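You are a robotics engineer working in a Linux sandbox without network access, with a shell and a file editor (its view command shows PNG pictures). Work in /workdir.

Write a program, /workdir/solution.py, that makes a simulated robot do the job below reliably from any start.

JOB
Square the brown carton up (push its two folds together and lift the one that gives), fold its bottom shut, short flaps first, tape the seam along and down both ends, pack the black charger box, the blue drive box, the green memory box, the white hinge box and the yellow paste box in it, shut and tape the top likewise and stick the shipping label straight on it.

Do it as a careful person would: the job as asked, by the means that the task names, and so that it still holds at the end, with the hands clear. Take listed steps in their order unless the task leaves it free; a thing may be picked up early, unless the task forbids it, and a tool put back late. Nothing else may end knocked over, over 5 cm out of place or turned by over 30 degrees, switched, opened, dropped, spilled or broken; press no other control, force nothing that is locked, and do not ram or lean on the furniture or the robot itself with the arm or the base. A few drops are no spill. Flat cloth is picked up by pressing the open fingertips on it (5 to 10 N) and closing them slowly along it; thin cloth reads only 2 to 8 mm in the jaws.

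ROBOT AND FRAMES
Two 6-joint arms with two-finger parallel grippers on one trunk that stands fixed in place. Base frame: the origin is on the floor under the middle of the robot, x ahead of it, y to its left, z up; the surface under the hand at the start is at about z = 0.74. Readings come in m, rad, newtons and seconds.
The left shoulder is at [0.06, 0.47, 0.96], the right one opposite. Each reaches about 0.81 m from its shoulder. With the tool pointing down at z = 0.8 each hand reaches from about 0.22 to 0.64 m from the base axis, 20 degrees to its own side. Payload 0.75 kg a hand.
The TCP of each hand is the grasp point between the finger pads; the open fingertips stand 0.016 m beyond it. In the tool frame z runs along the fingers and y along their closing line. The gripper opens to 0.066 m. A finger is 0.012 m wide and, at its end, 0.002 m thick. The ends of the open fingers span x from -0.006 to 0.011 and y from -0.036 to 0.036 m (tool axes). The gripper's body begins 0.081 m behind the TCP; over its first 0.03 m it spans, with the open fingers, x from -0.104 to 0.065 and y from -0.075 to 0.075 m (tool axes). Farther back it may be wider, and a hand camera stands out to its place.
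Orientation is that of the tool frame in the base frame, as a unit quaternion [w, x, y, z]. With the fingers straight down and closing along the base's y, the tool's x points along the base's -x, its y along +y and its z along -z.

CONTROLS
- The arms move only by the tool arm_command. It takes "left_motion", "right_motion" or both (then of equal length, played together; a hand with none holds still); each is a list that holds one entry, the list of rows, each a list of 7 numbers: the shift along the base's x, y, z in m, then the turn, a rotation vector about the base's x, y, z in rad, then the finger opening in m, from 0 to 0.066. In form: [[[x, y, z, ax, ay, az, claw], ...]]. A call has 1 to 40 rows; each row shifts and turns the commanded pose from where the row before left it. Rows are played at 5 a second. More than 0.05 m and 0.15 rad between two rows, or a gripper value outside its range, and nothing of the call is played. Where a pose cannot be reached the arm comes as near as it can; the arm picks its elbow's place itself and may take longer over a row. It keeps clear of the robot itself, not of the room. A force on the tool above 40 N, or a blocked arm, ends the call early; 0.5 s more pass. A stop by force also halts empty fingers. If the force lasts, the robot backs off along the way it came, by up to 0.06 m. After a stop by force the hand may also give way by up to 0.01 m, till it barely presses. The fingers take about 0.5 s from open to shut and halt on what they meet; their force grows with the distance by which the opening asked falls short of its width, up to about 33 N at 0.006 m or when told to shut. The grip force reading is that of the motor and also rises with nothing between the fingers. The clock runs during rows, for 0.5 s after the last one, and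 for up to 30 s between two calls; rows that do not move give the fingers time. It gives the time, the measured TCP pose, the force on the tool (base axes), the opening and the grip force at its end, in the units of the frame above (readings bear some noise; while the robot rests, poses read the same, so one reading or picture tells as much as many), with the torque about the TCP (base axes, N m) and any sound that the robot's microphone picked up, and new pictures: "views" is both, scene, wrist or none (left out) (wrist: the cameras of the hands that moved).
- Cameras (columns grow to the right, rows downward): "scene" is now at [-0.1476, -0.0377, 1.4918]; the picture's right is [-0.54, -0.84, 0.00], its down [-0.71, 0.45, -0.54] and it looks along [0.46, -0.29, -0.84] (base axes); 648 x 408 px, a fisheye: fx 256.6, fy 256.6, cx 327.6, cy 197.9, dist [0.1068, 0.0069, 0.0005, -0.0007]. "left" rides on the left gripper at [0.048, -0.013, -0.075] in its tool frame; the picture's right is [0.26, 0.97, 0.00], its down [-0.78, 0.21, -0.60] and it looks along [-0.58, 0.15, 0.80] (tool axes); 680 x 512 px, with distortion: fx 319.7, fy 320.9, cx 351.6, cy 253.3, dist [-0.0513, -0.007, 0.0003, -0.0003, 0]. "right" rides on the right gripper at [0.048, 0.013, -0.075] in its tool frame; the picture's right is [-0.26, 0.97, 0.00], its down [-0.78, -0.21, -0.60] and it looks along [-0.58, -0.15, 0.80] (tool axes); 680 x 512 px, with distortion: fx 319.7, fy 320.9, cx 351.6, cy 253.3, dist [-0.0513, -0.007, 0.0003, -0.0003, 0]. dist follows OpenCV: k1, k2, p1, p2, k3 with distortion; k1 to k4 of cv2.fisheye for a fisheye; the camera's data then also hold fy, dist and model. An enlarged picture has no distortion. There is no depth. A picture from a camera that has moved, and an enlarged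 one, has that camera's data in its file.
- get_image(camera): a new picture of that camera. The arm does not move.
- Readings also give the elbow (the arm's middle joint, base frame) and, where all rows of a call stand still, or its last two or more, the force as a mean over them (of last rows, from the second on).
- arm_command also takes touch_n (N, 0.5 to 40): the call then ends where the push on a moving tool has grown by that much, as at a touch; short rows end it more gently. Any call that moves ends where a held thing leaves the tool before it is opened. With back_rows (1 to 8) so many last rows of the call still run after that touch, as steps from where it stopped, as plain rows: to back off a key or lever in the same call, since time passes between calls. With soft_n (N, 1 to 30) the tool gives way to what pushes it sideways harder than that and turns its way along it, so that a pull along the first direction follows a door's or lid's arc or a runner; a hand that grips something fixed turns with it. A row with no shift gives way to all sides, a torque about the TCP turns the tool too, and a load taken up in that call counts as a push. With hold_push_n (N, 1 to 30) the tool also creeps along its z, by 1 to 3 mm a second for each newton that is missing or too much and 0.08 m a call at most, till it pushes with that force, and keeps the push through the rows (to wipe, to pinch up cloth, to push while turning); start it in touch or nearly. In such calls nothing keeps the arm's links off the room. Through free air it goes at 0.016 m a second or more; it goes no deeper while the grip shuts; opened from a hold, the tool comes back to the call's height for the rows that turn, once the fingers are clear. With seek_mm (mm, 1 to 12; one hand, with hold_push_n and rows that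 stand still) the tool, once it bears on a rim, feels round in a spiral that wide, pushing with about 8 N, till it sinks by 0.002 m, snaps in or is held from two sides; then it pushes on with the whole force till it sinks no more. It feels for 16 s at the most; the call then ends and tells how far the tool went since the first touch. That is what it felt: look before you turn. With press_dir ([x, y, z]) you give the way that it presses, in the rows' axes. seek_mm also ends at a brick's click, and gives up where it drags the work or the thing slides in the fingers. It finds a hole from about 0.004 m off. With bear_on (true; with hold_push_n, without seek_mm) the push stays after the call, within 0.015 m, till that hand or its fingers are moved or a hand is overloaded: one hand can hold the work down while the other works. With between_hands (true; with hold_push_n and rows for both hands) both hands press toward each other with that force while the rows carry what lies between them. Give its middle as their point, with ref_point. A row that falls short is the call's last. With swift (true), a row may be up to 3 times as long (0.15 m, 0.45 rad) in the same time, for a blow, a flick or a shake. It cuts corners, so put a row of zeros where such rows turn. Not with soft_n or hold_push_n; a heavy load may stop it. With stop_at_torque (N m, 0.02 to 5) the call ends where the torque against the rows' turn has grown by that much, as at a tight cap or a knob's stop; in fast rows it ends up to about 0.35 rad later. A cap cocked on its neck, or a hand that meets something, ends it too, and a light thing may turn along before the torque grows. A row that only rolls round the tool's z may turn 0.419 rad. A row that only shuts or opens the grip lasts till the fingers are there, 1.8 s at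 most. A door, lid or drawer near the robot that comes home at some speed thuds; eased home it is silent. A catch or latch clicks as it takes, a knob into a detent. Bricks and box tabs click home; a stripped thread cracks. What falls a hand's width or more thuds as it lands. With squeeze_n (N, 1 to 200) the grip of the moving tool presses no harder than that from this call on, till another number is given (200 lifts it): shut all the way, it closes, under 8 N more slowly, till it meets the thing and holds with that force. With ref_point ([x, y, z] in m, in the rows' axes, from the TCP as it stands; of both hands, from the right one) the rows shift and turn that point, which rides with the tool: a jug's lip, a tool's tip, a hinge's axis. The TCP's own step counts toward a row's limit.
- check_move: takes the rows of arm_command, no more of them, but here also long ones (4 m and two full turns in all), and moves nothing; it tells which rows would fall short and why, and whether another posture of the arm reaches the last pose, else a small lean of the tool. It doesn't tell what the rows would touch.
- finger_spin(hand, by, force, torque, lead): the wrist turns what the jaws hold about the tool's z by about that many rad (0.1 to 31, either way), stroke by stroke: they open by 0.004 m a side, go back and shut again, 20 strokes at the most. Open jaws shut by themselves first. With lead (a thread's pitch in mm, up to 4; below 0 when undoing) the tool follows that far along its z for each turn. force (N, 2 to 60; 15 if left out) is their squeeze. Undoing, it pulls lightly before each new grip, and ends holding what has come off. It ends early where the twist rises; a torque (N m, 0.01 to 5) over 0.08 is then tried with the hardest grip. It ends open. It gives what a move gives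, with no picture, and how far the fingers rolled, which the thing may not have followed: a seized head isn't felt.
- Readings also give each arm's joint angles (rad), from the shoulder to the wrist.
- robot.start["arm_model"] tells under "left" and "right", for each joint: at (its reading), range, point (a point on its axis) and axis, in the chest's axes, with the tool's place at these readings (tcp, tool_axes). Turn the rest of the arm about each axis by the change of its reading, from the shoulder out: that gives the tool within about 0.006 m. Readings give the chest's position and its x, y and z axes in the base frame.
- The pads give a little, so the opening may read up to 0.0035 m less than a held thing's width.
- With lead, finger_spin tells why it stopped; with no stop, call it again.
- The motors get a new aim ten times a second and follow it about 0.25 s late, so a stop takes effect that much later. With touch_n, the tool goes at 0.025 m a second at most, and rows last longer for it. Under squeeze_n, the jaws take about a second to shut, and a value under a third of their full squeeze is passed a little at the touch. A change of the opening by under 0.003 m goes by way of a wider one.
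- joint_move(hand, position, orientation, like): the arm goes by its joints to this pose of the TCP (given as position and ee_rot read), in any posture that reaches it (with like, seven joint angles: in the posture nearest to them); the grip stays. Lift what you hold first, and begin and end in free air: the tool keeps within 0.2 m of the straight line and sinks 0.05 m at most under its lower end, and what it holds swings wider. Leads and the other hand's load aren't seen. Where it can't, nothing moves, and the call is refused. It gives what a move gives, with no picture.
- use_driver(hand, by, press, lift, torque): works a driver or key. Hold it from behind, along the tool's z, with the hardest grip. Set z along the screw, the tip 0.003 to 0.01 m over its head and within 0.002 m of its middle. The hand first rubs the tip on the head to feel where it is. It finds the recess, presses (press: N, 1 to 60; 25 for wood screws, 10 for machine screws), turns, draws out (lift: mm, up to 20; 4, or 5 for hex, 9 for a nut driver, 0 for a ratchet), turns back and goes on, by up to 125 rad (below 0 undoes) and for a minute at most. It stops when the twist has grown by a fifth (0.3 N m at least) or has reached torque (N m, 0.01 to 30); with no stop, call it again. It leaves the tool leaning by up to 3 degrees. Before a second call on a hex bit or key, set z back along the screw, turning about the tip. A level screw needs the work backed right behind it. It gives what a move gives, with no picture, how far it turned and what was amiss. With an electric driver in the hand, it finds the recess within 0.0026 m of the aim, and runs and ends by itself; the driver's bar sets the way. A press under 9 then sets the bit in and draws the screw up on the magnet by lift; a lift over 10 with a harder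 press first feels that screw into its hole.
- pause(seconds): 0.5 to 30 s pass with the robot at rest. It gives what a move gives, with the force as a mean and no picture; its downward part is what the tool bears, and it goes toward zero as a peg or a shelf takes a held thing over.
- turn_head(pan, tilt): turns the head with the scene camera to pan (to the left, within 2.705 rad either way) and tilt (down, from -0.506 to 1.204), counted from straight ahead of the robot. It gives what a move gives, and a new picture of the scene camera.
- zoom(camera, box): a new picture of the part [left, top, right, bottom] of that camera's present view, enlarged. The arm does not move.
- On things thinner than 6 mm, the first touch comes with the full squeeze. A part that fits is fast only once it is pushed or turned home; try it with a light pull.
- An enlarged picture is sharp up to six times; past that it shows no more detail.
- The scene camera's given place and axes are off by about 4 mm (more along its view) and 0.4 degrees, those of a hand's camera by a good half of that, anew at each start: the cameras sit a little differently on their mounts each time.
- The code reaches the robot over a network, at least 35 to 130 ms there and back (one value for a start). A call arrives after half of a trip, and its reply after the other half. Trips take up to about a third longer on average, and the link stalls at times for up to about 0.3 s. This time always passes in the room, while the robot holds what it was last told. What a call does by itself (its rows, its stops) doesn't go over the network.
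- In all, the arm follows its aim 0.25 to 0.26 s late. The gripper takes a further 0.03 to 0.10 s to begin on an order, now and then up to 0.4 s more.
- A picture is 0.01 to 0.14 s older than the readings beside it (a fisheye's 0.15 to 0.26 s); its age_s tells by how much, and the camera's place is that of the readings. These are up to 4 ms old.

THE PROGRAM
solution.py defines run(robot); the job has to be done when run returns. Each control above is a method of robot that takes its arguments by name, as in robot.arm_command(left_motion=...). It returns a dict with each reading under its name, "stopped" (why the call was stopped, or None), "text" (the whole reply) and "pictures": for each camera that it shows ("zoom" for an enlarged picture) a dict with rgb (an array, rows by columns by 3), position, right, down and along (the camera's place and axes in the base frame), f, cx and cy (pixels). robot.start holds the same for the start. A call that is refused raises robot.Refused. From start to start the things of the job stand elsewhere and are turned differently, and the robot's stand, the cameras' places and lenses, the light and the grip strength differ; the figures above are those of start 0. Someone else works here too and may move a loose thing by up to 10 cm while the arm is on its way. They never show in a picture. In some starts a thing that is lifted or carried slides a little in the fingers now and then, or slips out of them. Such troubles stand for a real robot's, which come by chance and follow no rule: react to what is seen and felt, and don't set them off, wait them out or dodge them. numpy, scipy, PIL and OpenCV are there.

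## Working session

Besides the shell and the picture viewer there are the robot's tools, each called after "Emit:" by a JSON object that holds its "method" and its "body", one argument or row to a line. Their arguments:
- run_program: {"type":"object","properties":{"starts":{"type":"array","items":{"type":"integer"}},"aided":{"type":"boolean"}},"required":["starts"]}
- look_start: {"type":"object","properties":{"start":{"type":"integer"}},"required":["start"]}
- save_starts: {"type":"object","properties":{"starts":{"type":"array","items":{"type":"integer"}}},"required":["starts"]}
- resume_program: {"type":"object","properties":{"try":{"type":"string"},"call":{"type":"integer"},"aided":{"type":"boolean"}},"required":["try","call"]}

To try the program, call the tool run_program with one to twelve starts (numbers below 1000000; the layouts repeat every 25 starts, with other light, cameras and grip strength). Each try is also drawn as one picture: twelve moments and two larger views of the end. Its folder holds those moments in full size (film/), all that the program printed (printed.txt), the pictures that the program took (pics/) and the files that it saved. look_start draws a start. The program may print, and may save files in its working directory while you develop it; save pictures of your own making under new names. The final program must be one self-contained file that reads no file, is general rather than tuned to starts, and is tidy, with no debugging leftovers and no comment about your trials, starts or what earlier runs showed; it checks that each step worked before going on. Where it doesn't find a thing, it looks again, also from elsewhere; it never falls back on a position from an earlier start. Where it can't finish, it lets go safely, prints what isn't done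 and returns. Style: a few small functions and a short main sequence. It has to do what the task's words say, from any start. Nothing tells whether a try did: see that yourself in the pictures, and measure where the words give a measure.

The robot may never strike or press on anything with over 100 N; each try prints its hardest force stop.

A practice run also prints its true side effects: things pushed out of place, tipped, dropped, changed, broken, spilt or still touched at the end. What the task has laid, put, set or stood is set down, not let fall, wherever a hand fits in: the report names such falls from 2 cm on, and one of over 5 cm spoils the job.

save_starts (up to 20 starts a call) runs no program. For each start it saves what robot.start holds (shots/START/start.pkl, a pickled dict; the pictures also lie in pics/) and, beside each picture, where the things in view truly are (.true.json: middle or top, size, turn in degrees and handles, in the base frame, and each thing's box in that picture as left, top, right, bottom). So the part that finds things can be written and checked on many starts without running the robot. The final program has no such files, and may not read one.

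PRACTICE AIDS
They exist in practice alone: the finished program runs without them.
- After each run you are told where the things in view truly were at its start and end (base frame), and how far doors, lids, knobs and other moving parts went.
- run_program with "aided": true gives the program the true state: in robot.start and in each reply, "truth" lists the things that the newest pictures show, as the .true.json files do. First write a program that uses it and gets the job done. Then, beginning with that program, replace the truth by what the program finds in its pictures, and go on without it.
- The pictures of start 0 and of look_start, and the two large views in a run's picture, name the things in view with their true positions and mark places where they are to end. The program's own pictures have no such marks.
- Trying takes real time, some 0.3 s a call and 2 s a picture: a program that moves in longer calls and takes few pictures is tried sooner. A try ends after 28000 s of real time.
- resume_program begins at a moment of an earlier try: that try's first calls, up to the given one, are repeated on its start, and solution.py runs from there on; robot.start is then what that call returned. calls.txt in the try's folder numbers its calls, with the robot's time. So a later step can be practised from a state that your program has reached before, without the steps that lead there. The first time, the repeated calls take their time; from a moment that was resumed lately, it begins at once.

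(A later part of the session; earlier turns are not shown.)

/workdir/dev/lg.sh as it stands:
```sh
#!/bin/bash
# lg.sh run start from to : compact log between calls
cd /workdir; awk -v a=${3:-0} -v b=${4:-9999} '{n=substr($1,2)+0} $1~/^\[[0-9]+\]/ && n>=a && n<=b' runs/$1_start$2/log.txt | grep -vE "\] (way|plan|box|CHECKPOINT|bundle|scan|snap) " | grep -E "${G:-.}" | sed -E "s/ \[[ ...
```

```bash
cd /workdir; dev/lg.sh 073 72 335 400; cat runs/073_start72/printed.txt | tail -5; ls runs/073_start72 | head -50; cat tmp/k3.py
```

```text
[335] SEE black h .26 .48 moved -0 1 0 .7 err 2 1 0 .1
[336] t722 R p[.325 .065 .842] e[1 2 2] F[-4 -5 0] w65.8 
[337] SEE black r .18 .58 moved -1 -1 0 .6 err 1 -1 0 .7
[338] t725 R p[.322 .059 .763] e[-1 -3 -2] F[-2 -3 2] w65.8 
[339] t726 R p[.322 .059 .763] e[-1 -3 -2] F[-1 -2 6] w54.4 {squeeze_n: 200}
[340] t728 R p[.323 .061 .838] e[0 -1 -2] F[1 0 -6] w54.4 
[341] t733 R p[.354 -.295 .98 ] e[-1 1 -5] F[3 4 -2] w54.4 
[343] SEE carton rh .13 .50 moved 0 -0 0 .1 err -0 2 0 .9 lean .0 {ftf: .7, btf: .6, ltf: -.0, rtf: -.0, bw: 91.6, lw: 88.4, rw: 88.4, fbf: 90.0}
[344] t736 R p[.351 -.298 .791] e[-1 -1 -1] F[0 -1 -1] w54.4 
[345] t738 R p[.351 -.297 .771] e[-1 0 -1] F[0 0 0] w54.4 
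[346] t740 R p[.352 -.297 .772] e[0 -1 0] F[0 0 1] w65.9 {squeeze_n: 200}
[347] t742 R p[.357 -.296 .986] e[2 0 1] F[-1 -1 -1] w65.9 
[349] STEP 12 pack the white hinge box
[350] t745 R p[.346 -.496 1.117] e[-1 1 0] F[1 1 -2] w65.9 
[351] SEE carton h .12 .49 moved -0 -0 0 .1 err -0 2 0 1.0 lean .0 {rtf: -.0, ftf: .7, btf: .6, rw: 88.4}
[352] SEE white h .11 .28 moved 37 12 0 .6 err -267 186 0 68.0
[353] t748 L p[.363 .379 .923] e[-2 3 2] F[0 0 2] w65.8 
[355] t751 L p[.344 .501 1.121] e[-1 0 3] F[0 -1 -2] w65.8 
[355] SEE white hl .30 .37 moved 1 12 0 .8 err -303 185 0 68.3
[356] t755 L p[.416 .395 .833] e[-2 1 -1] F[0 0 2] w24.1 
[357] SEE white l .15 .38 moved 13 6 0 90.0 err -290 191 0 21.7
[358] SEE white lh .20 .32 moved -1 -12 0 .1 err -304 174 0 68.2
[359] t758 L p[.416 .383 .794] e[0 1 1] F[0 1 2] w24.1 
[360] t760 L p[.414 .384 .781] e[-2 1 -2] F[0 0 1] w24.1 
[361] t761 L p[.415 .383 .779] e[-2 0 -1] F[-2 1 4] w24.0 
[362] t763 L p[.415 .383 .777] e[-2 1 0] F[-2 0 5] w24.2 
[363] t770 L p[.32 .049 .826] e[-3 -2 0] F[0 0 -2] w24.3 
[364] SEE white l .07 .25 moved -7 -34 0 90.3 err -403 -181 0 22.0
[365] SEE white lh .14 .41 moved -101 6 0 .1 err -496 -141 0 68.2
[366] t776 L p[.344 .503 1.116] e[0 2 -2] F[3 -1 2] w66.0 
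[367] SEE carton h .12 .49 moved 0 -0 0 .0 err -0 2 0 1.0 lean .0 {rtf: -.0, ftf: .7, btf: .6, rw: 88.4}
[368] SEE white h .12 .38 moved 0 0 0 .4 err -496 -140 0 67.8
[369] t785 L p[.217 .071 .835] e[1 -1 3] F[-1 1 2] w24.1 
[370] SEE white l .12 .30 moved 25 -137 0 .1 err -472 -277 0 67.9
[371] SEE white lh .18 .33 moved -2 -35 0 50.9 err -498 -176 0 16.9
[371] TROUBLE the white hinge box is no longer where it was
[372] t787 L p[.216 .071 .835] e[-1 0 0] F[1 0 0] w24.1 R p[.345 -.497 1.121] e[-1 0 4] F[1 1 0] w65.9 
[373] t789 L p[.217 .071 .835] e[0 0 0] F[1 -2 0] w35.7 {squeeze_n: 200}
[374] t790 L p[.229 .077 .892] e[-1 0 0] F[0 -1 -4] w35.7 
[375] t796 L p[.345 .499 1.115] e[0 -2 -3] F[2 1 2] w66.0 
[376] SEE carton h .12 .50 moved 0 -0 0 .0 err -0 2 0 1.0 lean .0 {rtf: -.0, ftf: .7, btf: .6, rw: 88.4}
[377] SEE white h .12 .37 moved 1 35 0 51.1 err -497 -141 0 68.0
[378] t805 L p[.215 .073 .833] e[-1 2 1] F[-2 3 1] w23.7 
[379] SEE white l .12 .29 moved 25 -120 0 .7 err -471 -260 0 67.3
[380] SEE white lh .17 .34 moved -20 -48 0 50.6 err -517 -189 0 17.4
[380] TROUBLE the white hinge box is no longer where it was
[381] t808 L p[.215 .073 .833] e[-1 0 0] F[0 0 0] w23.7 R p[.345 -.497 1.121] e[-1 -1 4] F[0 0 0] w65.9 
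[382] t809 L p[.215 .074 .833] e[0 0 0] F[0 0 -1] w35.7 {squeeze_n: 200}
[383] t811 L p[.226 .08 .89 ] e[-1 0 1] F[-1 0 -2] w35.7 
[384] t817 L p[.346 .5 1.116] e[1 -1 -2] F[3 0 2] w65.7 
[385] SEE carton h .12 .50 moved -0 0 0 .0 err -0 2 0 1.0 lean .0 {rtf: -.0, ftf: .7, btf: .6, rw: 88.4}
[386] SEE white h .13 .39 moved 21 49 0 50.4 err -497 -141 0 67.8
[387] t826 L p[.219 .07 .832] e[3 -2 -1] F[-3 3 1] w24.1 
[388] SEE white l .09 .27 moved 7 -123 0 90.8 err -489 -264 0 22.9
[389] SEE white lh .17 .33 moved -18 -50 0 51.6 err -515 -191 0 16.3
[389] TROUBLE the white hinge box is no longer where it was
[390] t829 L p[.22 .07 .831] e[0 0 0] F[0 -1 -1] w24.1 R p[.345 -.497 1.121] e[-2 -1 4] F[1 1 0] w65.9 
[391] t830 L p[.22 .069 .832] e[0 0 0] F[1 -2 -1] w36.0 {squeeze_n: 200}
[392] t832 L p[.23 .075 .889] e[-2 -1 1] F[0 0 -3] w36.0 
[393] t838 L p[.345 .501 1.116] e[0 0 -2] F[3 0 1] w65.8 
[394] SEE carton h .12 .50 moved 0 -0 0 .0 err -0 2 0 1.0 lean .0 {rtf: -.0, ftf: .7, btf: .6, rw: 88.4}
[395] SEE white h .13 .39 moved 18 50 0 51.9 err -497 -141 0 68.2
[396] t847 L p[.217 .071 .831] e[0 0 -1] F[-2 3 0] w24.1 
[397] SEE white l .09 .28 moved 7 -119 0 91.5 err -489 -260 0 23.3
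[398] SEE white lh .17 .33 moved -21 -50 0 51.4 err -518 -191 0 16.8
[398] TROUBLE the white hinge box is no longer where it was
[398] Traceback (most recent call last):
ERR step 12 call 398 the white hinge box is no longer where it was ['<lambda>', 'pack_box', 'take_step', 'approach']
043_see1_carton.pkl
047_see2_carton.pkl
060_see3_carton.pkl
061_step00.pkl
062_see4_carton.pkl
071_see5_carton.pkl
083_see6_carton.pkl
084_step01.pkl
085_see7_carton.pkl
090_see8_carton.pkl
094_short.pkl
098_see9_carton.pkl
100_step02.pkl
101_see10_carton.pkl
105_see11_carton.pkl
109_long.pkl
113_see12_carton.pkl
115_step03.pkl
116_see13_carton.pkl
117_see14_tape.pkl
119_see15_tape.pkl
124_see16_carton.pkl
128_see17_carton.pkl
129_see18_held.pkl
134_see19_carton.pkl
141_see20_carton.pkl
142_see21_held.pkl
152_see22_carton.pkl
153_see23_held.pkl
162_see24_carton.pkl
163_see25_held.pkl
172_see26_carton.pkl
173_see27_held.pkl
188_see28_carton.pkl
189_see29_held.pkl
202_see30_tape.pkl
203_see31_carton.pkl
210_tape.pkl
211_step04.pkl
212_see32_carton.pkl
220_see33_carton.pkl
232_see34_carton.pkl
233_step05.pkl
234_see35_carton.pkl
243_see36_carton.pkl
256_see37_carton.pkl
257_step06.pkl
258_see38_carton.pkl
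259_see39_blue.pkl
261_see40_blue.pkl
import sys; sys.path.insert(0,'/workdir/tmp')
from d1 import *
def at(run,s,call):
    cks=sorted(int(f.split('_')[-1][:-4]) for f in glob.glob(f'/workdir/runs/{run}_start{s}/ck_*.pkl')); rig=thaw(f'/workdir/runs/{run}_start{s}/ck_{max(c for c in cks if c<=call)}.pkl')
    for f in sorted(glob.glob(f'/workdir/runs/{run}_start{s}/*_see*.pkl')):
        n=int(os.path.basename(f)[:3])
        if rig.calls<n<=call:
            d=thaw(f)
            if d['name'] in rig.world: rig.world[d['name']].frame=d['s'].frame
    for a in rig.arms: a.plan=a.joints=PARKED.copy(); a.goal=a.command=a.reading=a.true_pose(a.plan)
    return rig
if __name__=='__main__':
    ims=[]
    for s,call,name in ((47,338,'white hinge box'),(46,397,'green memory box'),(48,265,'green memory box'),(36,412,'green memory box')):
        rig=at('071',s,call); b=rig.world[name]; t=time.time()
        st=next_step(rig,rig.world['carton'],name); print(s,b.middle,bearing(b.frame[:3,0])/DEG,[reach(a,b.middle).round(3) for a in rig.arms],st and st[1] and st[1].middle,tally(),time.time()-t)
        ims.append(picture(rig,str(s),S=420))
    sheet(ims)
```

```bash
cd /workdir; cat src/35_seeing.py; cat dev/truthsense.py; cat dev/sv.py
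```

```text
# ---------------------------------------------------------------- seeing

# The least and the greatest tones of each colour.
TINTS = {"brown": ((-1.4, -0.14, -0.14), (0.9, 0.14, 0.2)), "red": ((-1.5, 0.35, -0.7), (1, 3, 0)),
         "blue": ((-1.5, -3, -3), (1, -0.3, -0.52)), "green": ((-1.5, -3, -0.12), (1, -0.35, 3)),
         "yellow": ((-1.2, -0.25, 0.3), (1, 0.12, 4)), "orange": ((-1.2, 0.08, 0.04), (0.8, 0.5, 1.5)),
         "white": ((0.0, -0.33, -0.42), (2, -0.08, -0.14)), "black": ((-5, -0.45, -0.55), (-0.08, -0.1, -0.17))}

Sighting = collections.namedtuple("Sighting", "score share frame")


def tinted(tones, low, high):
    """How surely tones lie between bounds."""
    inside = np.minimum(tones - np.float32(low), np.float32(high) - tones)
    return np.clip(np.minimum(np.minimum(inside[..., 0], inside[..., 1]), inside[..., 2]) / 0.06 + 0.5, 0, 1)


class Look:
    """What a thing shows: the edges of its solids, each with the colour beside it (None: it only hides others)."""

    def __init__(self, parts, step, wanted=lambda pairs: pairs):
        self.solids = [solid for solid, _ in parts]
        edges = [(wanted(solid.edges(step)), TINTS[tint]) for solid, tint in parts if tint]
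        self.edges = np.vstack([pairs for pairs, _ in edges])
        self.bounds = np.float32([bounds for pairs, bounds in edges for _ in pairs])
        self.stride = 0.012 / np.linalg.norm(self.edges[:, 0, :2], axis=1).max()

    def evidence(self, view, frame, frames, width):
        """For frames near the given one, how well each edge point in sight lies within a width of such an edge."""
        eye = place(inverse(frame), view.eye)
        seen = ~np.any([solid.hides(eye, self.edges[:, 0]) for solid in self.solids], axis=0)
        seen = np.flatnonzero(seen)[::1 + len(self.edges) // 200 * (len(frames) > 500)]
        edges, (low, high) = self.edges[seen], self.bounds[seen].swapaxes(0, 1)
        way = np.diff(view.pixels(place(frame, edges)), axis=1)[:, 0] + 1e-9
        reach = np.maximum(1.2, width * view.focal[0] / np.linalg.norm(edges[:, 0] - eye, axis=1))
        across = unit(way)[:, ::-1] * [1, -1] * reach[:, None]
        pixels = view.pixels(place(frames, edges[:, 0]))
        one, other = view.tones_at(pixels + across), view.tones_at(pixels - across)
        contrast = np.linalg.norm(one - other, axis=-1)
        return np.maximum(tinted(one, low, high), tinted(other, low, high)) * contrast / (contrast + 0.12)

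    def score(self, views, frame, frames, width):
        """What cannot be seen counts neither for nor against a frame."""
        return sum(np.nansum(self.evidence(view, frame, frames, width) - 0.2, axis=1) for view in views) / len(self.edges)

    def fit(self, views, frame, spread, leash=0.0, pivot=np.eye(4)):
        """The best frame within about a spread of shifts and turns, in its own axes or those of a pivot on it."""
        chance, spread = np.random.default_rng(0), np.array(spread, float)
        varied = lambda steps: frame @ pivot @ nudged(np.eye(4), steps * spread) @ inverse(pivot)
        middle, cover = np.zeros(6), np.eye(6)
        count = 60 * np.count_nonzero(spread)
        for width in np.geomspace(max(spread[:3].max() / 1.5, 0.0015), 0.0007, 3 + 2 * np.count_nonzero(spread)):
            steps = chance.multivariate_normal(middle, cover, count) * (spread > 0)
            frames = varied(np.vstack([middle, steps]))
            scores = self.score(views, frames[0], frames[1:], width) - leash * (steps ** 2).sum(1)
            best = steps[np.argsort(-scores)[:count // 8]]
            middle, cover = best.mean(0), 0.3 * cover + np.cov(best.T)
        return self.judge(views, varied(middle))

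    def judge(self, views, frame, width=0.0015):
        found = np.hstack([self.evidence(view, frame, frame[None], width)[0] for view in views])
        return Sighting(np.nansum(found - 0.2) / len(self.edges), np.nansum(found) / (np.isfinite(found).sum() + 10), frame)

    def search(self, views, spots, yaws, count=4):
        """Sightings of the likeliest few level frames, well apart, of those at these spots and turns."""
        yaws = np.arange(*yaws, self.stride)
        scores = np.array([self.score(views, level(*spots.mean(0), yaw), pose(spots, turn(yaw * Z)), 0.005) for yaw in yaws])
        for _ in range(count):
            k, best = np.unravel_index(scores.argmax(), scores.shape)
            yield self.settle(views, level(*spots[best], yaws[k]))
            scores[np.ix_(np.abs(yaws - yaws[k]) < 2.5 * self.stride, np.linalg.norm(spots - spots[best], axis=1) < 0.025)] = -1

    def settle(self, views, frame):
        return self.fit(views, frame, [0.005, 0.005, 0, 0, 0, 0.6 * self.stride])


def tones_of(view, points):
    return view.tones_at(view.pixels(points)[None])[0]


def white_balance(rig, views):
    """Learn the tones of the table's wood in each camera."""
    table = lattice([0.25, -0.5, TABLE], [0.65, 0.25, TABLE], (20, 30, 1))
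    for name, arm in (("head", None), *zip(HANDS, rig.arms)):
        tones = np.vstack([tones_of(view, table) for view in views if view.arm is arm])
        rig.balance[name] = np.median(tones[tinted(tones, (3.5, 0.08, 0.15), (5.5, 0.35, 0.5)) > 0.5], axis=0)
def layout_truth(i):
    import json; d={}
    for c in ['scene','left','right']:
        for t in json.load(open(f'/workdir/shots/{i%25}/pics/000_{c}.true.json'))['things']: d[t['name']]=t
    return {**json.load(open('/workdir/dev/extra_truth.json'))[str(i%25)],**d}
def pack_view(v):
    d={k:x for k,x in v.__dict__.items() if k not in('rgb','tones','arm')}; d['arm']=v.arm and v.arm.name
    d['jpg']=cv2.imencode('.jpg',v.rgb,[1,97])[1]; d['mask']=cv2.imencode('.png',np.isnan(v.tones[...,0]).astype(np.uint8))[1]; return d
def unpack_view(d,mask=True):
    v=View.__new__(View); v.__dict__.update(d); v.rgb=cv2.imdecode(d['jpg'],1)
    if mask: v.tones[cv2.imdecode(d['mask'],0)>0]=np.nan
    return v
def true_frame(rig,name,guess):
    f=getattr(rig,'fresh',{})
    if name in BOXES and name in f:
        t=f[name]; a=bearing(guess[:3,0]); return level(*t['centre'],a+wrap(t['yaw']*DEG-a,np.pi))
    if name=='tape gun' and 'red tape gun' in f: t=f['red tape gun']; return level(*t['centre'][:2],TABLE,t['yaw']*DEG)
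    if name=='label feeder' and 'shipping label' in f: t=f['shipping label']; return level(*t['centre'],(t['yaw']+90)*DEG)@pose(-LABEL_SEAT)
    if name=='held gun' and 'red tape gun' in f: return truegun(rig,guess@pose(ROLLER))@pose(-ROLLER)
    if name=='carton' and 'brown carton' in f:
        c=rig.world['carton']; B,a=truebox(rig); y=unit(B[:3,0]*[1,1,0]); y*=np.sign(y@guess[:3,1]); F=level(B[0,3],B[1,3],TABLE,bearing(y)-np.pi/2)
        if c.tumbles==0: F=level(*f['brown carton']['centre'][:2],TABLE,bearing(y)-np.pi/2)
        return F
@contextlib.contextmanager
def hush():
    global note; n=note; note=lambda *a:0
    try: yield
    finally: note=n
def witness(rig,name,s,views):
    with hush():
        try: F=true_frame(rig,name,s.frame)
        except Exception: F=None
    P=pose(ROLLER) if name=='held gun' else np.eye(4); old=rig.right.pose@inverse(rig.right.hold) if name=='held gun' else rig.world[name].frame
    fmt=lambda g:'%.0f %.0f %.0f %.1f'%(*g[:3]*1000,np.linalg.norm(g[3:])/DEG)
    note('SEE',name.split()[0],''.join(v.arm.name[0] if v.arm else 'h' for v in views),'%.2f %.2f'%s[:2],'moved',fmt(gap(old@P,s.frame@P)),'err',fmt(gap(F@P,s.frame@P)) if F is not None else '?',
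         *(['lean',rig.world['carton'].lean,angles(rig)] if name=='carton' else []))
    rig.seen=getattr(rig,'seen',0)+1
    keep('see%d_%s'%(rig.seen,name.split()[0]),dict(name=name,s=s,views=[pack_view(v) for v in views],true=F,old=old,thing=rig.world.get(name) if name=='carton' else None,hold=getattr(rig.right,'hold',None)))
def probe(rig,c):
    R=rig.right; want=inverse(c.lid)@R.goal@inverse(R.hold)@pose(ROLLER); got=inverse(c.lid)@R.pose@inverse(R.hold)@pose(ROLLER)
    note('ROLL want',np.round(want[:3,3]*1000),'got',np.round(got[:3,3]*1000),'w%.1f'%(R.width*1000),'T%.2f'%(getattr(rig,'torque',Z)@c.lid[:3,0]),rig.heard.replace('heard: ',' ')[-40:])
def job(rig,first=0,last=99):
    for k,(what,step) in list(enumerate(steps()))[first:last]:
        note('STEP',k,what); rig.step=k
        persist(rig,lambda rig:step(rig,rig.world['carton']))
        c=rig.world['carton']; snap(rig,'step%02d'%k,c.corners); rig.step=k+1; checkpoint(rig)
def run(robot):
    try: main(robot); print('END')
    except Exception as e:
        note(traceback.format_exc()); print('ERR step',getattr(_RIG,'step',-1),'call',getattr(_RIG,'calls',0),str(e)[:100],[f.name for f in traceback.extract_tb(e.__traceback__)][-4:])
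#!/usr/bin/env python3
"""sv.py out cols scale pattern... : overlays of saved sightings (magenta = found, cyan = truth)"""
import sys; sys.path.insert(0,'/workdir/dev')
from data import *
def look_of(d):
    n=d['name']; return d['thing'].look if n=='carton' else Gun.look if 'gun' in n else new_feeder().look if 'feeder' in n else new_box(n).look
if __name__=='__main__':
    ims=[]
    for pat in sys.argv[4:]:
        for f in sorted(glob.glob('/workdir/runs/'+pat)):
            d=thaw(f)
            if 'views' not in d: ims.append(unpack_view(d).rgb); continue
            for v in map(unpack_view,d['views']):
                im=v.rgb.copy(); im[np.isnan(v.tones[...,0])]//=2
                if d['true'] is not None: show(v,look_of(d),d['true'],(0,255,255),im)
                ims.append(show(v,look_of(d),d['s'].frame,im=im)); cv2.putText(im,f.split('_start')[1][:-4],(3,22),0,.7,(255,255,0),2)
    save(sys.argv[1],tile(ims,int(sys.argv[2])),float(sys.argv[3]))
```

```bash
cd /workdir; grep -E "scan|SEE white" runs/073_start72/log.txt | head -20; python3 dev/sv.py a 3 0.7 '073_start72/352_see*' '073_start72/355_see*' '073_start72/357_see*'; ls runs/073_start72 | grep -v see | head -60
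```

```text
[42] scan carton 0.11601283 0.4734
[42] scan label feeder 0.20815983 0.4312
[42] scan tape gun 0.27150598 0.5636
[42] scan blue drive box 0.3039467 0.5522
[42] scan green memory box 0.45204818 0.6643
[42] scan yellow paste box 0.46377003 0.6773
[42] scan black charger box 0.24766707 0.4545
[42] scan white hinge box 0.14860201 0.3295
[352] SEE white h 0.11 0.28 moved 37 12 0 0.6 err -267 186 0 68.0
[355] SEE white hl 0.30 0.37 moved 1 12 0 0.8 err -303 185 0 68.3
[357] SEE white l 0.15 0.38 moved 13 6 0 90.0 err -290 191 0 21.7
[358] SEE white lh 0.20 0.32 moved -1 -12 0 0.1 err -304 174 0 68.2
[364] SEE white l 0.07 0.25 moved -7 -34 0 90.3 err -403 -181 0 22.0
[365] SEE white lh 0.14 0.41 moved -101 6 0 0.1 err -496 -141 0 68.2
[368] SEE white h 0.12 0.38 moved 0 0 0 0.4 err -496 -140 0 67.8
[370] SEE white l 0.12 0.30 moved 25 -137 0 0.1 err -472 -277 0 67.9
[371] SEE white lh 0.18 0.33 moved -2 -35 0 50.9 err -498 -176 0 16.9
[377] SEE white h 0.12 0.37 moved 1 35 0 51.1 err -497 -141 0 68.0
[379] SEE white l 0.12 0.29 moved 25 -120 0 0.7 err -471 -260 0 67.3
[380] SEE white lh 0.17 0.34 moved -20 -48 0 50.6 err -517 -189 0 17.4
061_step00.pkl
084_step01.pkl
094_short.pkl
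100_step02.pkl
109_long.pkl
115_step03.pkl
210_tape.pkl
211_step04.pkl
233_step05.pkl
257_step06.pkl
281_stowed.pkl
282_step07.pkl
289_step08.pkl
314_stowed.pkl
315_step09.pkl
322_step10.pkl
348_stowed.pkl
349_step11.pkl
calls.txt
ck_100.pkl
ck_115.pkl
ck_211.pkl
ck_233.pkl
ck_257.pkl
ck_282.pkl
ck_289.pkl
ck_315.pkl
ck_322.pkl
ck_349.pkl
ck_42.pkl
ck_61.pkl
ck_84.pkl
film
film.png
log.txt
pics
printed.txt
raw.pkl
s061_step00.png
s084_step01.png
s094_short.png
s100_step02.png
s109_long.png
s115_step03.png
s211_step04.png
s233_step05.png
s257_step06.png
s281_stowed.png
s282_step07.png
s289_step08.png
s314_stowed.png
s315_step09.png
s322_step10.png
s348_stowed.png
s349_step11.png
solution.py
```

View /workdir/tmp/a.png

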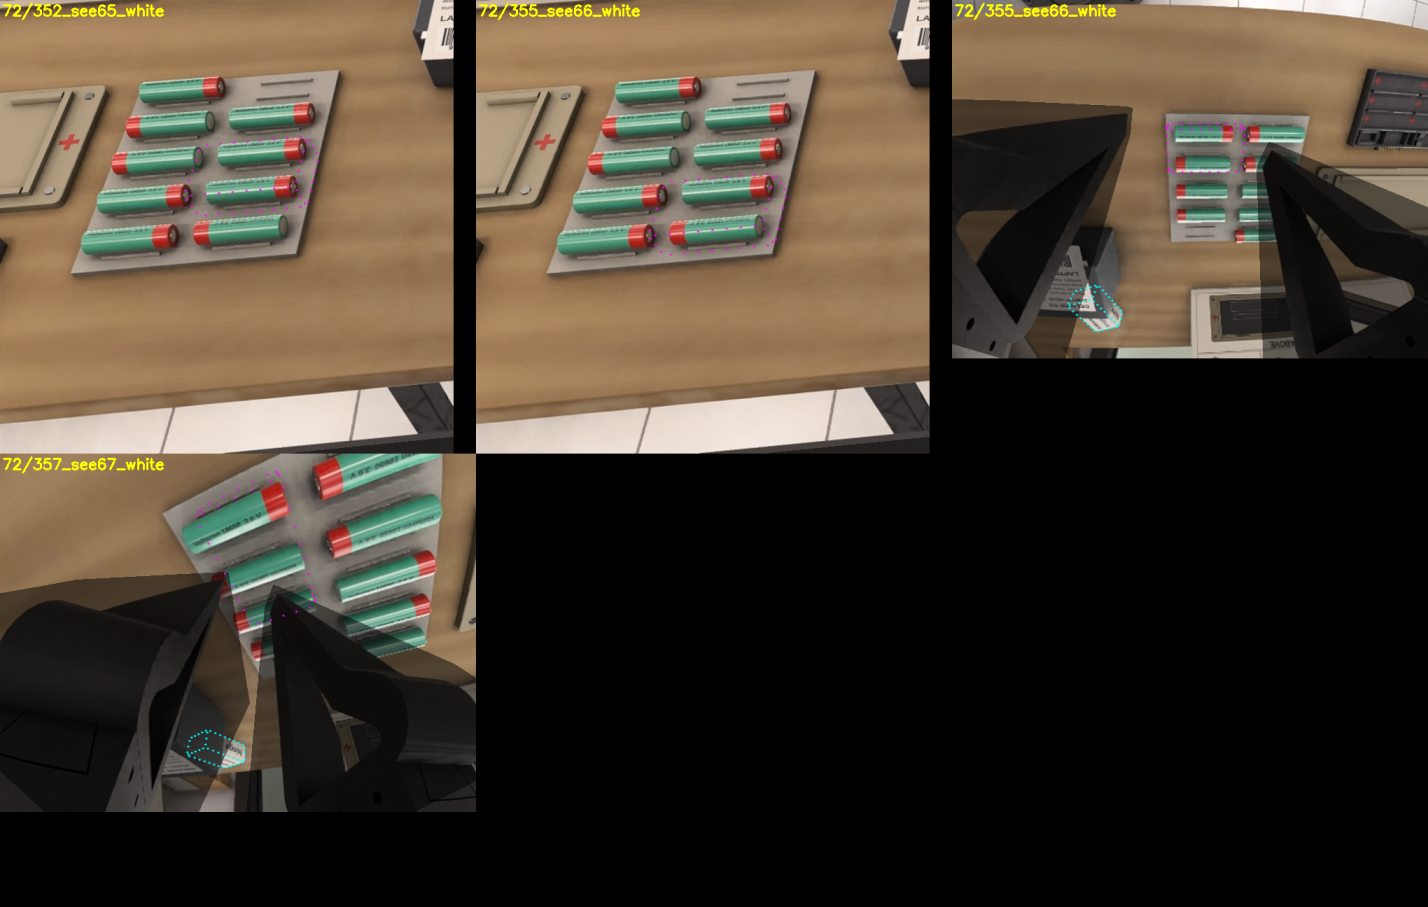

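```bash
cd /workdir; cat tmp/k2.py; cat dev/data.py; cat dev/harness.py; grep -h "scan white" runs/07[0-3]_start*/log.txt | awk '{print $6,$7}' | tr '\n' ';'; echo; grep -H "scan white" runs/07[0-3]_start*/log.txt | awk '$7<0.5'
```

```text
"""panoramas with clutter heights from the dataset"""
import sys; sys.path.insert(0,'/workdir/dev')
from data import *
import os
def pano(i):
    p=f'/workdir/tmp/pano{i}.pkl'
    if os.path.exists(p): return pickle.load(open(p,'rb'))
    rig,cal,T=fake(i); v=rig.panorama(); d=dict(v=pack_view(v),T=T); pickle.dump(d,open(p,'wb')); return d
def draw(i):
    d=pano(i); v=unpack_view(d['v']); v.arm=None
    rig=type('R',(),{})(); rig.world={}
    F=true_frames(d['T'])
    for n in BOXES: b=new_box(n); b.frame=F[n]; v.hide(b.corners)
    f=new_feeder(); f.frame=F['label feeder']; v.hide(f.corners)
    g=Gun(); g.frame=F['tape gun']; v.hide(g.corners); v.hide(Carton(F['carton'],lean=FLAT).corners)
    map_clutter(rig,v); c=rig.world['clutter']
    h=(c.room<0).sum(-1)*c.cell if hasattr(c,'room') else None
    im=v.rgb.copy(); H=cv2.resize(h.astype(np.float32),im.shape[1::-1],interpolation=cv2.INTER_NEAREST)
    for lv,col in ((.01,(255,0,255)),(.05,(0,0,255)),(.15,(0,255,255)),(.25,(0,255,0))):
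        cs,_=cv2.findContours((H>lv).astype(np.uint8),cv2.RETR_LIST,cv2.CHAIN_APPROX_NONE); cv2.drawContours(im,cs,-1,col,2)
    im=im[::-1,::-1].copy(); cv2.putText(im,str(i),(5,30),0,1,(255,0,0),2); return im
if __name__=='__main__':
    s=float(sys.argv[2]); ims=[cv2.resize(draw(int(a)),None,fx=s,fy=s,interpolation=cv2.INTER_AREA) for a in sys.argv[3:]]; cols=int(sys.argv[1])
    ims+=[0*ims[0]]*(-len(ims)%cols); cv2.imwrite('/workdir/tmp/a.png',np.vstack([np.hstack(ims[k:k+cols]) for k in range(0,len(ims),cols)])[...,::-1])
"""dataset access: from data import *"""
import sys; sys.path.insert(0,'/workdir/dev')
from dv import *
STARTS=[i for i in range(25) if i!=19]
def dataset(i):
    d=glob.glob(f'/workdir/runs/06[78]_start{i}')[0]
    rig=thaw(d+'/ck_47.pkl'); cal=thaw(glob.glob(d+'/*_calibration.pkl')[0]); sur=thaw(d+'/047_survey.pkl')
    rig.left.errors,rig.right.errors,rig.head_errors=np.split(pickle.load(open('/workdir/dev/newerr.pkl','rb'))[i],[22,44])
    for v in cal+sur:
        if v.arm:
            v.arm=rig.left if v.arm.side>0 else rig.right; v.pose=v.arm.camera_pose(v,v.arm.errors)
        else: v.pose=v.told@pose(rig.head_errors[:3],turn(rig.head_errors[3:]))
    T={**layout_truth(i),**json.load(open(d+'/truth.json'))}
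    return rig,cal,sur,T
def virtual(views,pts,size=648):
    """a synthetic scene zoom from tiles that share one eye"""
    eye=views[0].eye; r=unit(np.array(pts)-eye); al=unit(r.mean(0)); right=unit(np.cross(al,Z)); down=np.cross(al,right)
    q=np.c_[r@right,r@down]/(r@al)[:,None]; f=size/2/np.abs(q).max()
    v=View(dict(rgb=np.zeros((size,size,3),np.uint8),f=f,cx=size/2-.5,cy=size/2-.5,right=right,down=down,along=al,position=eye))
    P=eye+v.rays(np.stack(np.meshgrid(np.arange(size),np.arange(size)),-1).astype(float))
    for t in views[::-1]:
        m=t.shows(P); s=t.focal[0]/f; im=cv2.GaussianBlur(t.rgb,(0,0),0.4*s) if s>1.3 else t.rgb
        v.rgb[m]=t.sample(P,im)[m]
    v.balance=views[0].balance; v.arm=None
    return v
def balance(views):
    P=lattice([.25,-.5,TABLE],[.65,.25,TABLE],(20,30,1))
    for v in views: v.balance=0; v.blind=[]; v.__dict__.pop('tones',None)
    t=np.vstack([v.tones_at(v.pixels(P)[None])[0] for v in views]); t=t[tinted(t,(3.5,.08,.15),(5.5,.35,.5))>.5]; b=np.median(t,0)
    for v in views: v.balance=b; del v.tones
    return b
def show(v,look,frame,col=(255,0,255),im=None):
    im=v.rgb.copy() if im is None else im; eye=place(inverse(frame),v.eye)
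    seen=~np.any([s.hides(eye,look.edges[:,0]) for s in look.solids],0)
    for u in v.pixels(place(frame,look.edges[seen,0])):
        if np.abs(u).max()<5000: cv2.circle(im,tuple(int(x) for x in np.round(u*16)),14,col,-1,cv2.LINE_AA,4)
    return im
BLIND=np.vstack([FINGER*[1.15,1.15,1],lattice([-.03,-.004,-.062],[.03,.03,-.062],(2,2,1))])
def prepared(i):
    rig,cal,sur,T=dataset(i); b=balance(sur)
    for v in cal:
        if not v.arm: v.balance=b; v.blind=[]
    for a in rig.arms:
        vs=[v for v in cal if v.arm is a]; balance(vs)
        for v in vs:
            tool=v.pose@inverse(v.seat); v.blind=[place(tool,(BLIND+OPEN/2*Y)*[1,s,1]) for s in (1,-1)]
    return rig,cal,sur,T

def fake(i):
    """a rig whose head zooms are made from the dataset's tiles"""
    rig,cal,sur,T=prepared(i); rig.heard=""; rig.balance=collections.defaultdict(float,head=sur[0].balance); rig.head_errors=np.zeros(6)
    def call(control,**k):
        v=virtual(sur,rig._pts); P=v.pose
        return {'pictures':{'zoom':dict(rgb=v.rgb,f=v.focal[0],cx=v.centre[0],cy=v.centre[1],position=P[:3,3],right=P[:3,0],down=P[:3,1],along=P[:3,2])}}
    def survey(pts): rig._pts=pts; return Rig.survey(rig,pts)
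    rig.call=call; rig.survey=survey
    return rig,cal,T
def true_frames(T):
    F={k:level(*T[k]['centre'],T[k]['yaw']*DEG) for k in BOXES}
    t=T['brown carton']; F['carton']=level(*t['centre'][:2],TABLE,(t['yaw']+90)*DEG)
    t=T['red tape gun']; F['tape gun']=level(*t['centre'][:2],TABLE,t['yaw']*DEG)
    t=T['shipping label']; F['label feeder']=level(*t['centre'],(t['yaw']+90)*DEG)@pose(-LABEL_SEAT)
    return F
# ======== development harness ========
import re, pickle, os, sys, time, traceback
np.set_printoptions(precision=3, suppress=True, linewidth=200)
_LOG = None
_RIG = None
def note(*a):
    global _LOG
    if _LOG is None: _LOG = open('log.txt', 'a')
    print('[%s]' % (getattr(_RIG, 'calls', '-')), *[round(x, 4) if isinstance(x, float) else x for x in a], file=_LOG, flush=True)
def keep(name, what):
    pickle.dump(freeze(what), open('%03d_%s.pkl' % (getattr(_RIG, 'calls', 0), name), 'wb'))
def freeze(o):
    import io
    class P(pickle.Pickler):
        def reducer_override(self, x):
            if isinstance(x, type) and x.__module__ == Rig.__module__: return (eval, ('__import__("builtins")._CLS[%r]' % x.__name__,))
            return NotImplemented
    b = io.BytesIO(); P(b).dump(o); return b.getvalue()
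def thaw(path):
    import builtins
    builtins._CLS = globals()
    return pickle.loads(pickle.load(open(path, 'rb')))
_call = Rig.call
def _traced(self, control, **k):
    global _RIG
    _RIG = self
    r = _call(self, control, **k)
    self.calls = getattr(self, 'calls', 0) + 1
    if control in ('arm_command', 'pause', 'joint_move'):
        s = ''
        with open('raw.pkl','ab') as f: pickle.dump([(self.calls,a.name,a.command,a.reading,a.joints,a.force,r[a.name+'_wrist_torque'],r['stopped'],list(k)) for a in self.arms],f)
        for a in self.arms:
            if control != 'arm_command' or a.name + '_motion' in k:
                g = gap(a.goal, a.pose)
                s += ' %s p%s e%s r%.1f F%s w%.1f %s' % (a.name[0].upper(), np.round(a.pose[:3, 3], 3), np.round(g[:3] * 1000).astype(int), np.linalg.norm(g[3:]) / DEG, np.round(a.force).astype(int), a.width * 1000, np.round(a.joints, 1) if control!='arm_command' or len(k[a.name+'_motion'][0])>14 else '')
        note('t%.0f' % r['t'], s, {x: y for x, y in k.items() if 'motion' not in x and control!='joint_move'} or '', *[l.replace('the force on the tool changed by as much as was asked','touch').replace('; the commanded pose now lies on the row\'s line, as far along as the tool got','')[:200] for l in r['text'].split('\n') if not re.match(r'(t:|left_|right_|chest|head|left joints|right joints|stops so far)',l)])
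    if 'right_wrist_torque' in r: self.torque=np.array(r['right_wrist_torque'])
    if r.get('truth'): self.truth = {**getattr(self, 'truth', {}), **{t['name']: t for t in r['truth']}}; self.fresh = {t['name']: t for t in r['truth']}
    return r
Rig.call = _traced
def checkpoint(rig, name=''):
    robot = rig.robot
    rig.robot = None
    pickle.dump(freeze(rig), open('ck_%d.pkl' % rig.calls, 'wb'))
    rig.robot = robot
    note('CHECKPOINT', name, rig.calls)
    if name: print('ck', name, rig.calls)
def restore(robot, run=None, call=None):
    """state of the earlier try whose readings match the resumed start"""
    global _RIG
    import glob
    rig = thaw('/workdir/runs/%s/ck_%d.pkl' % (run, call))
    rig.robot = robot
    _RIG = rig
    return rig
def angles(rig):
    return {''.join(w[0] for w in k[13:].split()): t['now'] for k, t in getattr(rig, 'fresh', {}).items() if 'now' in t}
def snap(rig, name, points=None, arm=None):
    v = rig.look(arm) if arm else rig.survey(points)
    cv2.imwrite('s%03d_%s.png' % (rig.calls, name), v.rgb[:, :, ::-1])
    c = getattr(rig, 'fresh', {}).get('brown carton')
    note('snap', name, c and (c['centre'], c['yaw'], c['tilt'], c['size']), angles(rig))
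    keep(name, pack_view(v))
    return v

def seat(arm):
    s=-arm.side
    return pose([0.048,0.013*s,-0.075],Rotation.from_matrix(np.c_[[-0.26*s,0.97,0],[-0.78,-0.21*s,-0.6],[-0.58,-0.15*s,0.8]]).as_matrix())
def viewpose(arm,target,dist,axes):
    """TCP pose with these axes whose camera has the target in the picture's middle-top"""
    c=seat(arm); d=unit(c[:3,2]-0.15*c[:3,1])
    return pose(np.array(target)-axes@(c[:3,3]+dist*d),axes)
def wz(rig,arm,name,pts,v=None):
    v=v or rig.look(arm); u=v.pixels(np.array(pts)).reshape(-1,2); m=(u.max(0)+u.min(0))/2; h=np.ptp(u,axis=0).max()/2
    z=View(rig.call('zoom',camera=arm.name,box=[int(max(0,m[0]-h)),int(max(0,m[1]-h)),int(min(680,m[0]+h)),int(min(512,m[1]+h))])['pictures']['zoom'])
    z.pose=v.pose@inverse(v.told)@z.told
    cv2.imwrite('s%03d_%s.png'%(rig.calls,name),z.rgb[:,:,::-1]); keep(name,z); return z

HALF=np.array([0.1235,0.0935,0.05])
def truebox(rig):
    """carton frame from truth: x to the left wall, z to the top, y to the back wall"""
    t=rig.truth; c=np.array(t['brown carton']['centre']); f=rig.fresh
    for k in ('left wall','right wall','back wall'):
        if 'brown carton '+k in f: z=-unit(f['brown carton '+k]['axis']); break
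    else: z=None
    for k,s in (('front bottom flap',1),('back bottom flap',-1),('front top flap',-1),('back top flap',1)):
        if 'brown carton '+k in f: x=s*unit(f['brown carton '+k]['axis']); break
    else: x=None
    y=unit(np.cross(z,x)); x=np.cross(y,z)
    w=[f['brown carton '+k]['now'] for k in ('left wall','right wall') if 'brown carton '+k in f]+[180-f['brown carton back wall']['now'] for k in [0] if 'brown carton back wall' in f]
    a=np.mean(w)*DEG
    B=pose(c+0.00175*y+0.09*(y*np.sin(a)-x*np.cos(a)),np.c_[x,y,z]); note('box',B[:3,3],x,z,a/DEG)
    return B,a
def trueflat(rig):
    t=rig.truth['brown carton']; return pose(np.r_[t['centre'][:2],TABLE],turn(Z*(t['yaw']+90)*DEG))
def truegun(rig,guess):
    """frame at the roller's middle from truth; guess = its rough pose"""
    g=getattr(rig,'fresh',{}).get('red tape gun')
    if not g: note('no gun truth'); return guess
    c=np.array(g['centre']); h=np.array(g['handles'][0])-c
    def res(v):
        M=turn(v)@guess[:3,:3]; w=np.hypot(*M[:2,0])
        return np.r_[(M@[-0.093,-0.017,0]-h)/0.001,(np.arccos(M[2,2])/DEG-g['tilt'])/0.5,w*wrap(bearing(M[:,0])-g['yaw']*DEG)/DEG/0.5,v/0.2]
    s=optimize.least_squares(res,np.zeros(3)); M=turn(s.x)@guess[:3,:3]
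    out=pose(c+M@[0.139,-0.052,0],M); note('truegun',gap(guess,out)[:3]*1000,gap(guess,out)[3:]/DEG,s.fun[:5]); return out
0.27903083 0.4734;0.22943091 0.4187;0.2737737 0.4676;0.26888978 0.4622;0.32423866 0.5233;0.29353568 0.4798;0.2878622 0.4832;0.3781335 0.57;0.32343805 0.5117;0.28431037 0.4792;0.31043473 0.5081;0.26874906 0.4621;0.3275841 0.527;0.29418248 0.4901;0.35435674 0.5446;0.28576025 0.4808;0.274118 0.468;0.28099322 0.4756;0.31507182 0.5132;0.34089166 0.5417;0.3657732 0.5568;0.20242773 0.532;0.30019808 0.4968;0.3659652 0.557;0.20477073 0.3915;0.3257116 0.5249;0.28820723 0.4741;0.34169176 0.5311;0.29835844 0.4947;0.34375548 0.5333;0.2741188 0.468;0.35254607 0.5485;0.3042395 0.5012;0.36877483 0.56;0.14860201 0.3295;0.31109306 0.5036;
runs/070_start10/log.txt:[42] scan white hinge box 0.27903083 0.4734
runs/070_start12/log.txt:[42] scan white hinge box 0.22943091 0.4187
runs/070_start14/log.txt:[42] scan white hinge box 0.2737737 0.4676
runs/070_start18/log.txt:[42] scan white hinge box 0.26888978 0.4622
runs/070_start2/log.txt:[42] scan white hinge box 0.29353568 0.4798
runs/070_start20/log.txt:[42] scan white hinge box 0.2878622 0.4832
runs/070_start3/log.txt:[42] scan white hinge box 0.28431037 0.4792
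runs/070_start6/log.txt:[42] scan white hinge box 0.26874906 0.4621
runs/071_start32/log.txt:[42] scan white hinge box 0.29418248 0.4901
runs/071_start36/log.txt:[42] scan white hinge box 0.28576025 0.4808
runs/071_start37/log.txt:[42] scan white hinge box 0.274118 0.468
runs/071_start39/log.txt:[42] scan white hinge box 0.28099322 0.4756
runs/071_start48/log.txt:[42] scan white hinge box 0.30019808 0.4968
runs/073_start51/log.txt:[42] scan white hinge box 0.20477073 0.3915
runs/073_start58/log.txt:[42] scan white hinge box 0.28820723 0.4741
runs/073_start61/log.txt:[42] scan white hinge box 0.29835844 0.4947
runs/073_start64/log.txt:[42] scan white hinge box 0.2741188 0.468
runs/073_start72/log.txt:[42] scan white hinge box 0.14860201 0.3295
```

```bash
cd /workdir; ls runs/073_start72/pics | head -60 | tr '\n' ' '; head -50 runs/073_start72/calls.txt | cut -c1-120 | tail -22; cat src/30_calibrate.py
```

```text
000_left.json 000_left.png 000_right.json 000_right.png 000_scene.json 000_scene.png 006_left.json 006_left.png 007_right.json 007_right.png 009_left.json 009_left.png 010_right.json 010_right.png 013_left.json 013_left.png 014_right.json 014_right.png 016_left.json 016_left.png 017_right.json 017_right.png 020_left.json 020_left.png 021_right.json 021_right.png 023_left.json 023_left.png 024_right.json 024_right.png 027_left.json 027_left.png 028_right.json 028_right.png 030_left.json 030_left.png 031_right.json 031_right.png 034_scene.json 034_scene.png 035_zoom.json 035_zoom.png 036_zoom.json 036_zoom.png 037_zoom.json 037_zoom.png 038_zoom.json 038_zoom.png 039_zoom.json 039_zoom.png 040_zoom.json 040_zoom.png 042_zoom.json 042_zoom.png 043_zoom.json 043_zoom.png 044_zoom.json 044_zoom.png 045_zoom.json 045_zoom.png 29 39.4 s turn_head
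30 39.5 s zoom
31 39.5 s zoom
32 39.6 s zoom
33 39.7 s zoom
34 39.8 s zoom
35 47.9 s zoom
36 47.9 s zoom
37 48.0 s zoom
38 48.1 s zoom
39 48.2 s zoom
40 48.2 s zoom
41 48.3 s zoom
42 48.4 s zoom
43 58.5 s zoom
44 65.8 s arm_command
45 68.8 s arm_command
46 68.8 s get_image
47 68.9 s zoom
48 71.5 s arm_command
49 73.5 s arm_command
50 74.9 s arm_command


# ---------------------------------------------------------------- calibration

PARKED = np.array([-0.1, -0.35, 1.75, 0.0, 1.55, -0.1])
LOOKOUTS = np.array([[0.94, -0.2, 1.97, -0.29, 0.85, 0.66], [0.89, -0.19, 2.4, -1.22, 0.74, 0.26],
                     [1.12, 0.06, 1.59, -0.66, 1.46, -0.99], [0.84, 0.7, 0.89, -0.47, 1.7, 0.22],
                     [0.9, 0.3, 1.4, 0.1, 1.0, 1.4], [0.53, -0.06, 2.3, 1.15, 0.55, -0.34],
                     [-0.25, -0.06, 2.25, 0.99, 1.17, -1.14], [-0.45, -0.54, 2.31, 0.84, 1.6, -0.82]])


def joint_path(arm, joints, steps=8):
    """Poses that lead the arm straight through its joint space to these angles."""
    return [arm.true_pose(q) for q in np.linspace(arm.plan, joints, steps + 1)[1:]]


def parked(arm):
    return Plan(1, arm, {}, [], PARKED[None], OPEN)


def park(rig, *arms):
    for arm in arms:
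        if np.abs(arm.plan - PARKED).max() > 0.01:
            rig.travel(arm, PARKED, OPEN)


def find_tracks(views):
    """Marks seen in several pictures: rows of (mark, picture), their slopes, and the marks' rough places."""
    sift, found = cv2.SIFT_create(nfeatures=900, contrastThreshold=0.02), []
    for view in views:
        grey = cv2.cvtColor(view.rgb, cv2.COLOR_RGB2GRAY)
        keys, codes = sift.detectAndCompute(grey, None)
        pixels = np.array([key.pt for key in keys]) - 0.25
        found.append((view.slopes(pixels), view.rays(pixels), np.sqrt(codes / codes.sum(1, keepdims=True))))
    first = np.cumsum([0] + [len(f[0]) for f in found])
    links = []
    for i, j in itertools.combinations(range(len(views)), 2):
        if not (views[i].arm or views[j].arm):
            continue
        distance = 2 - 2 * found[i][2] @ found[j][2].T
        nearest = np.partition(distance, 1, axis=1)
        a = np.flatnonzero(nearest[:, 0] < 0.55 * nearest[:, 1])
        b = distance[a].argmin(1)
        normal = unit(np.cross(found[i][1][a], views[j].eye - views[i].eye))
        likely = np.abs((normal * found[j][1][b]).sum(1)) < 0.2
        likely &= np.linalg.norm(found[i][0][a] - found[j][0][b], axis=1) > 0.01
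        a, b = a[likely], b[likely]
        if len(a) >= 12:
            _, good = cv2.findEssentialMat(found[i][0][a], found[j][0][b], np.eye(3), cv2.RANSAC, 0.99, 0.003, 300)
            if good is not None and good.sum() >= 10:
                links += list(np.c_[a + first[i], b + first[j]][good.ravel() > 0])
    graph = sparse.coo_matrix((np.ones(len(links)), np.transpose(links)), shape=(first[-1],) * 2)
    groups = sparse.csgraph.connected_components(graph, directed=False)[1]
    owner = np.repeat(np.arange(len(views)), np.diff(first))
    slopes, rays = (np.vstack([f[k] for f in found]) for k in (0, 1))
    eyes = np.array([view.eye for view in views])
    rows, marks = [], []
    for group in np.flatnonzero(np.bincount(groups) >= 3):
        keys = np.flatnonzero(groups == group)
        across = np.eye(3) - rays[keys, :, None] * rays[keys, None, :]
        mark = np.linalg.lstsq(across.sum(0), np.einsum("nij,nj->i", across, eyes[owner[keys]]), rcond=None)[0]
        if len(set(owner[keys])) == len(keys) and 0.15 < mark[0] < 1 and 0.65 < mark[2] < 1.1:
            rows += [(len(marks), owner[key], key) for key in keys]
            marks.append(mark)
    rows = np.array(rows)
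    return rows[:, :2], slopes[rows[:, 2]], np.array(marks)


def camera_poses(rig, views, errors):
    left, right, head = np.split(errors, [len(ARM_ERRORS), 2 * len(ARM_ERRORS)])
    return np.array([v.arm.camera_pose(v, left if v.arm.side > 0 else right) if v.arm
                     else v.told @ pose(head[:3], turn(head[3:])) for v in views])


def error_prior(rig, spread):
    """The weights of the errors: whatever its joints' offsets, a hand that points down before its shoulder is read nearly right."""
    pulls = []
    for arm in rig.arms:
        joints, _ = arm.solve(pose([0.5, arm.shoulder[1], 0.9], aim(-Z, Y)), PARKED)
        pulls.append(np.transpose([(arm.true_pose(joints, step) - arm.chain(joints)[0])[:3, 3] for step in np.diag(ARM_ERRORS)]))
    pull = sparse.block_diag(pulls + [np.zeros((1, 6))]).toarray() / 0.0015
    return np.eye(len(spread)) + pull.T @ pull


def adjust_bundle(rig, views):
    """The errors of both arms and the head that make all pictures agree, and the share of marks that fit."""
    rows, slopes, marks = find_tracks(views)
    mark, owner = rows.T
    spread = np.r_[ARM_ERRORS, ARM_ERRORS, HEAD_ERRORS]
    focal = np.array([min(view.focal[0], 600) for view in views])[owner, None]
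    errors, prior = np.zeros(len(spread)), error_prior(rig, spread)
    for count, tolerance in enumerate(np.r_[np.geomspace(30, 0.6, 10), [0.6] * 4]):
        cameras = camera_poses(rig, views, errors * spread)
        if count % 5 == 0:
            pull = np.array([[gap(a, b) / 0.01 for a, b in zip(cameras, camera_poses(rig, views, (errors + step) * spread))]
                             for step in 0.01 * np.eye(len(spread))]).transpose(1, 2, 0)
        offset, axes = marks[mark] - cameras[owner, :3, 3], cameras[owner, :3, :3]
        local = np.einsum("nij,ni->nj", axes, offset)
        miss = (local[:, :2] / local[:, 2:] - slopes) * focal
        weight = 1 / np.sqrt(1 + (miss ** 2).sum(1, keepdims=True) / tolerance ** 2)
        lens = np.concatenate([np.tile(np.eye(2), (len(mark), 1, 1)), -(local[:, :2] / local[:, 2:])[:, :, None]], 2)
        by_mark = lens @ axes.transpose(0, 2, 1) * (weight * focal / local[:, 2:])[:, :, None]
        by_error = np.concatenate([-by_mark, np.cross(by_mark, offset[:, None])], 2) @ pull[owner]
        both = np.concatenate([by_mark, by_error, (miss * weight)[:, :, None]], 2)
        sums = np.zeros((len(marks), 3, both.shape[2]))
        np.add.at(sums, mark, by_mark.transpose(0, 2, 1) @ both)
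        solved = np.linalg.solve(sums[:, :, :3] + 10 * np.eye(3), sums[:, :, 3:])
        flat = both[:, :, 3:].reshape(2 * len(mark), -1)
        system = flat.T @ flat - np.einsum("nij,nik->jk", sums[:, :, 3:], solved)
        step = -np.linalg.solve(system[:-1, :-1] + prior, system[:-1, -1] + prior @ errors)
        errors += step
        marks -= solved[:, :, -1] + solved[:, :, :-1] @ step
    fits = np.linalg.norm(miss, axis=1) < 1.5
    note("bundle", len(marks), np.bincount(owner[fits], minlength=len(views)), np.median(np.linalg.norm(miss, axis=1)), errors)
    return errors * spread, fits.mean()


def calibrate(rig):
    """Learn how far the arms and the head truly stand from their readings."""
    rig.move({arm: [shifted(arm.goal, max(0, 1.0 - arm.goal[2, 3]) * Z)] for arm in rig.arms})
    for arm in rig.arms:
        rig.sync(arm)
    views = []
    for left, right in zip(LOOKOUTS[::-1], LOOKOUTS):
        rig.move({rig.left: joint_path(rig.left, left), rig.right: joint_path(rig.right, right)},
                 speed=0.24, spin=0.7, rest=3)
        views += [rig.look(arm) for arm in rig.arms]
    rig.move({arm: joint_path(arm, PARKED) for arm in rig.arms}, speed=0.24, spin=0.7)
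    rig.turn_head(-0.1, 0.85)
    views += [rig.survey(block([x, y, 0.8], [0.1, 0.15, 0.06])) for x, y in
              ((0.7, -0.25), (0.7, 0.05), (0.65, 0.4), (0.45, 0.3), (0.48, 0.05))]
    errors, share = adjust_bundle(rig, views)
    if share < 0.6:
        raise Failed("the cameras' pictures do not agree")
    rig.left.errors, rig.right.errors, rig.head_errors = np.split(errors, [len(ARM_ERRORS), 2 * len(ARM_ERRORS)])
    for arm in rig.arms:
        arm.goal = arm.true_pose(arm.plan)
    white_balance(rig, views)
```

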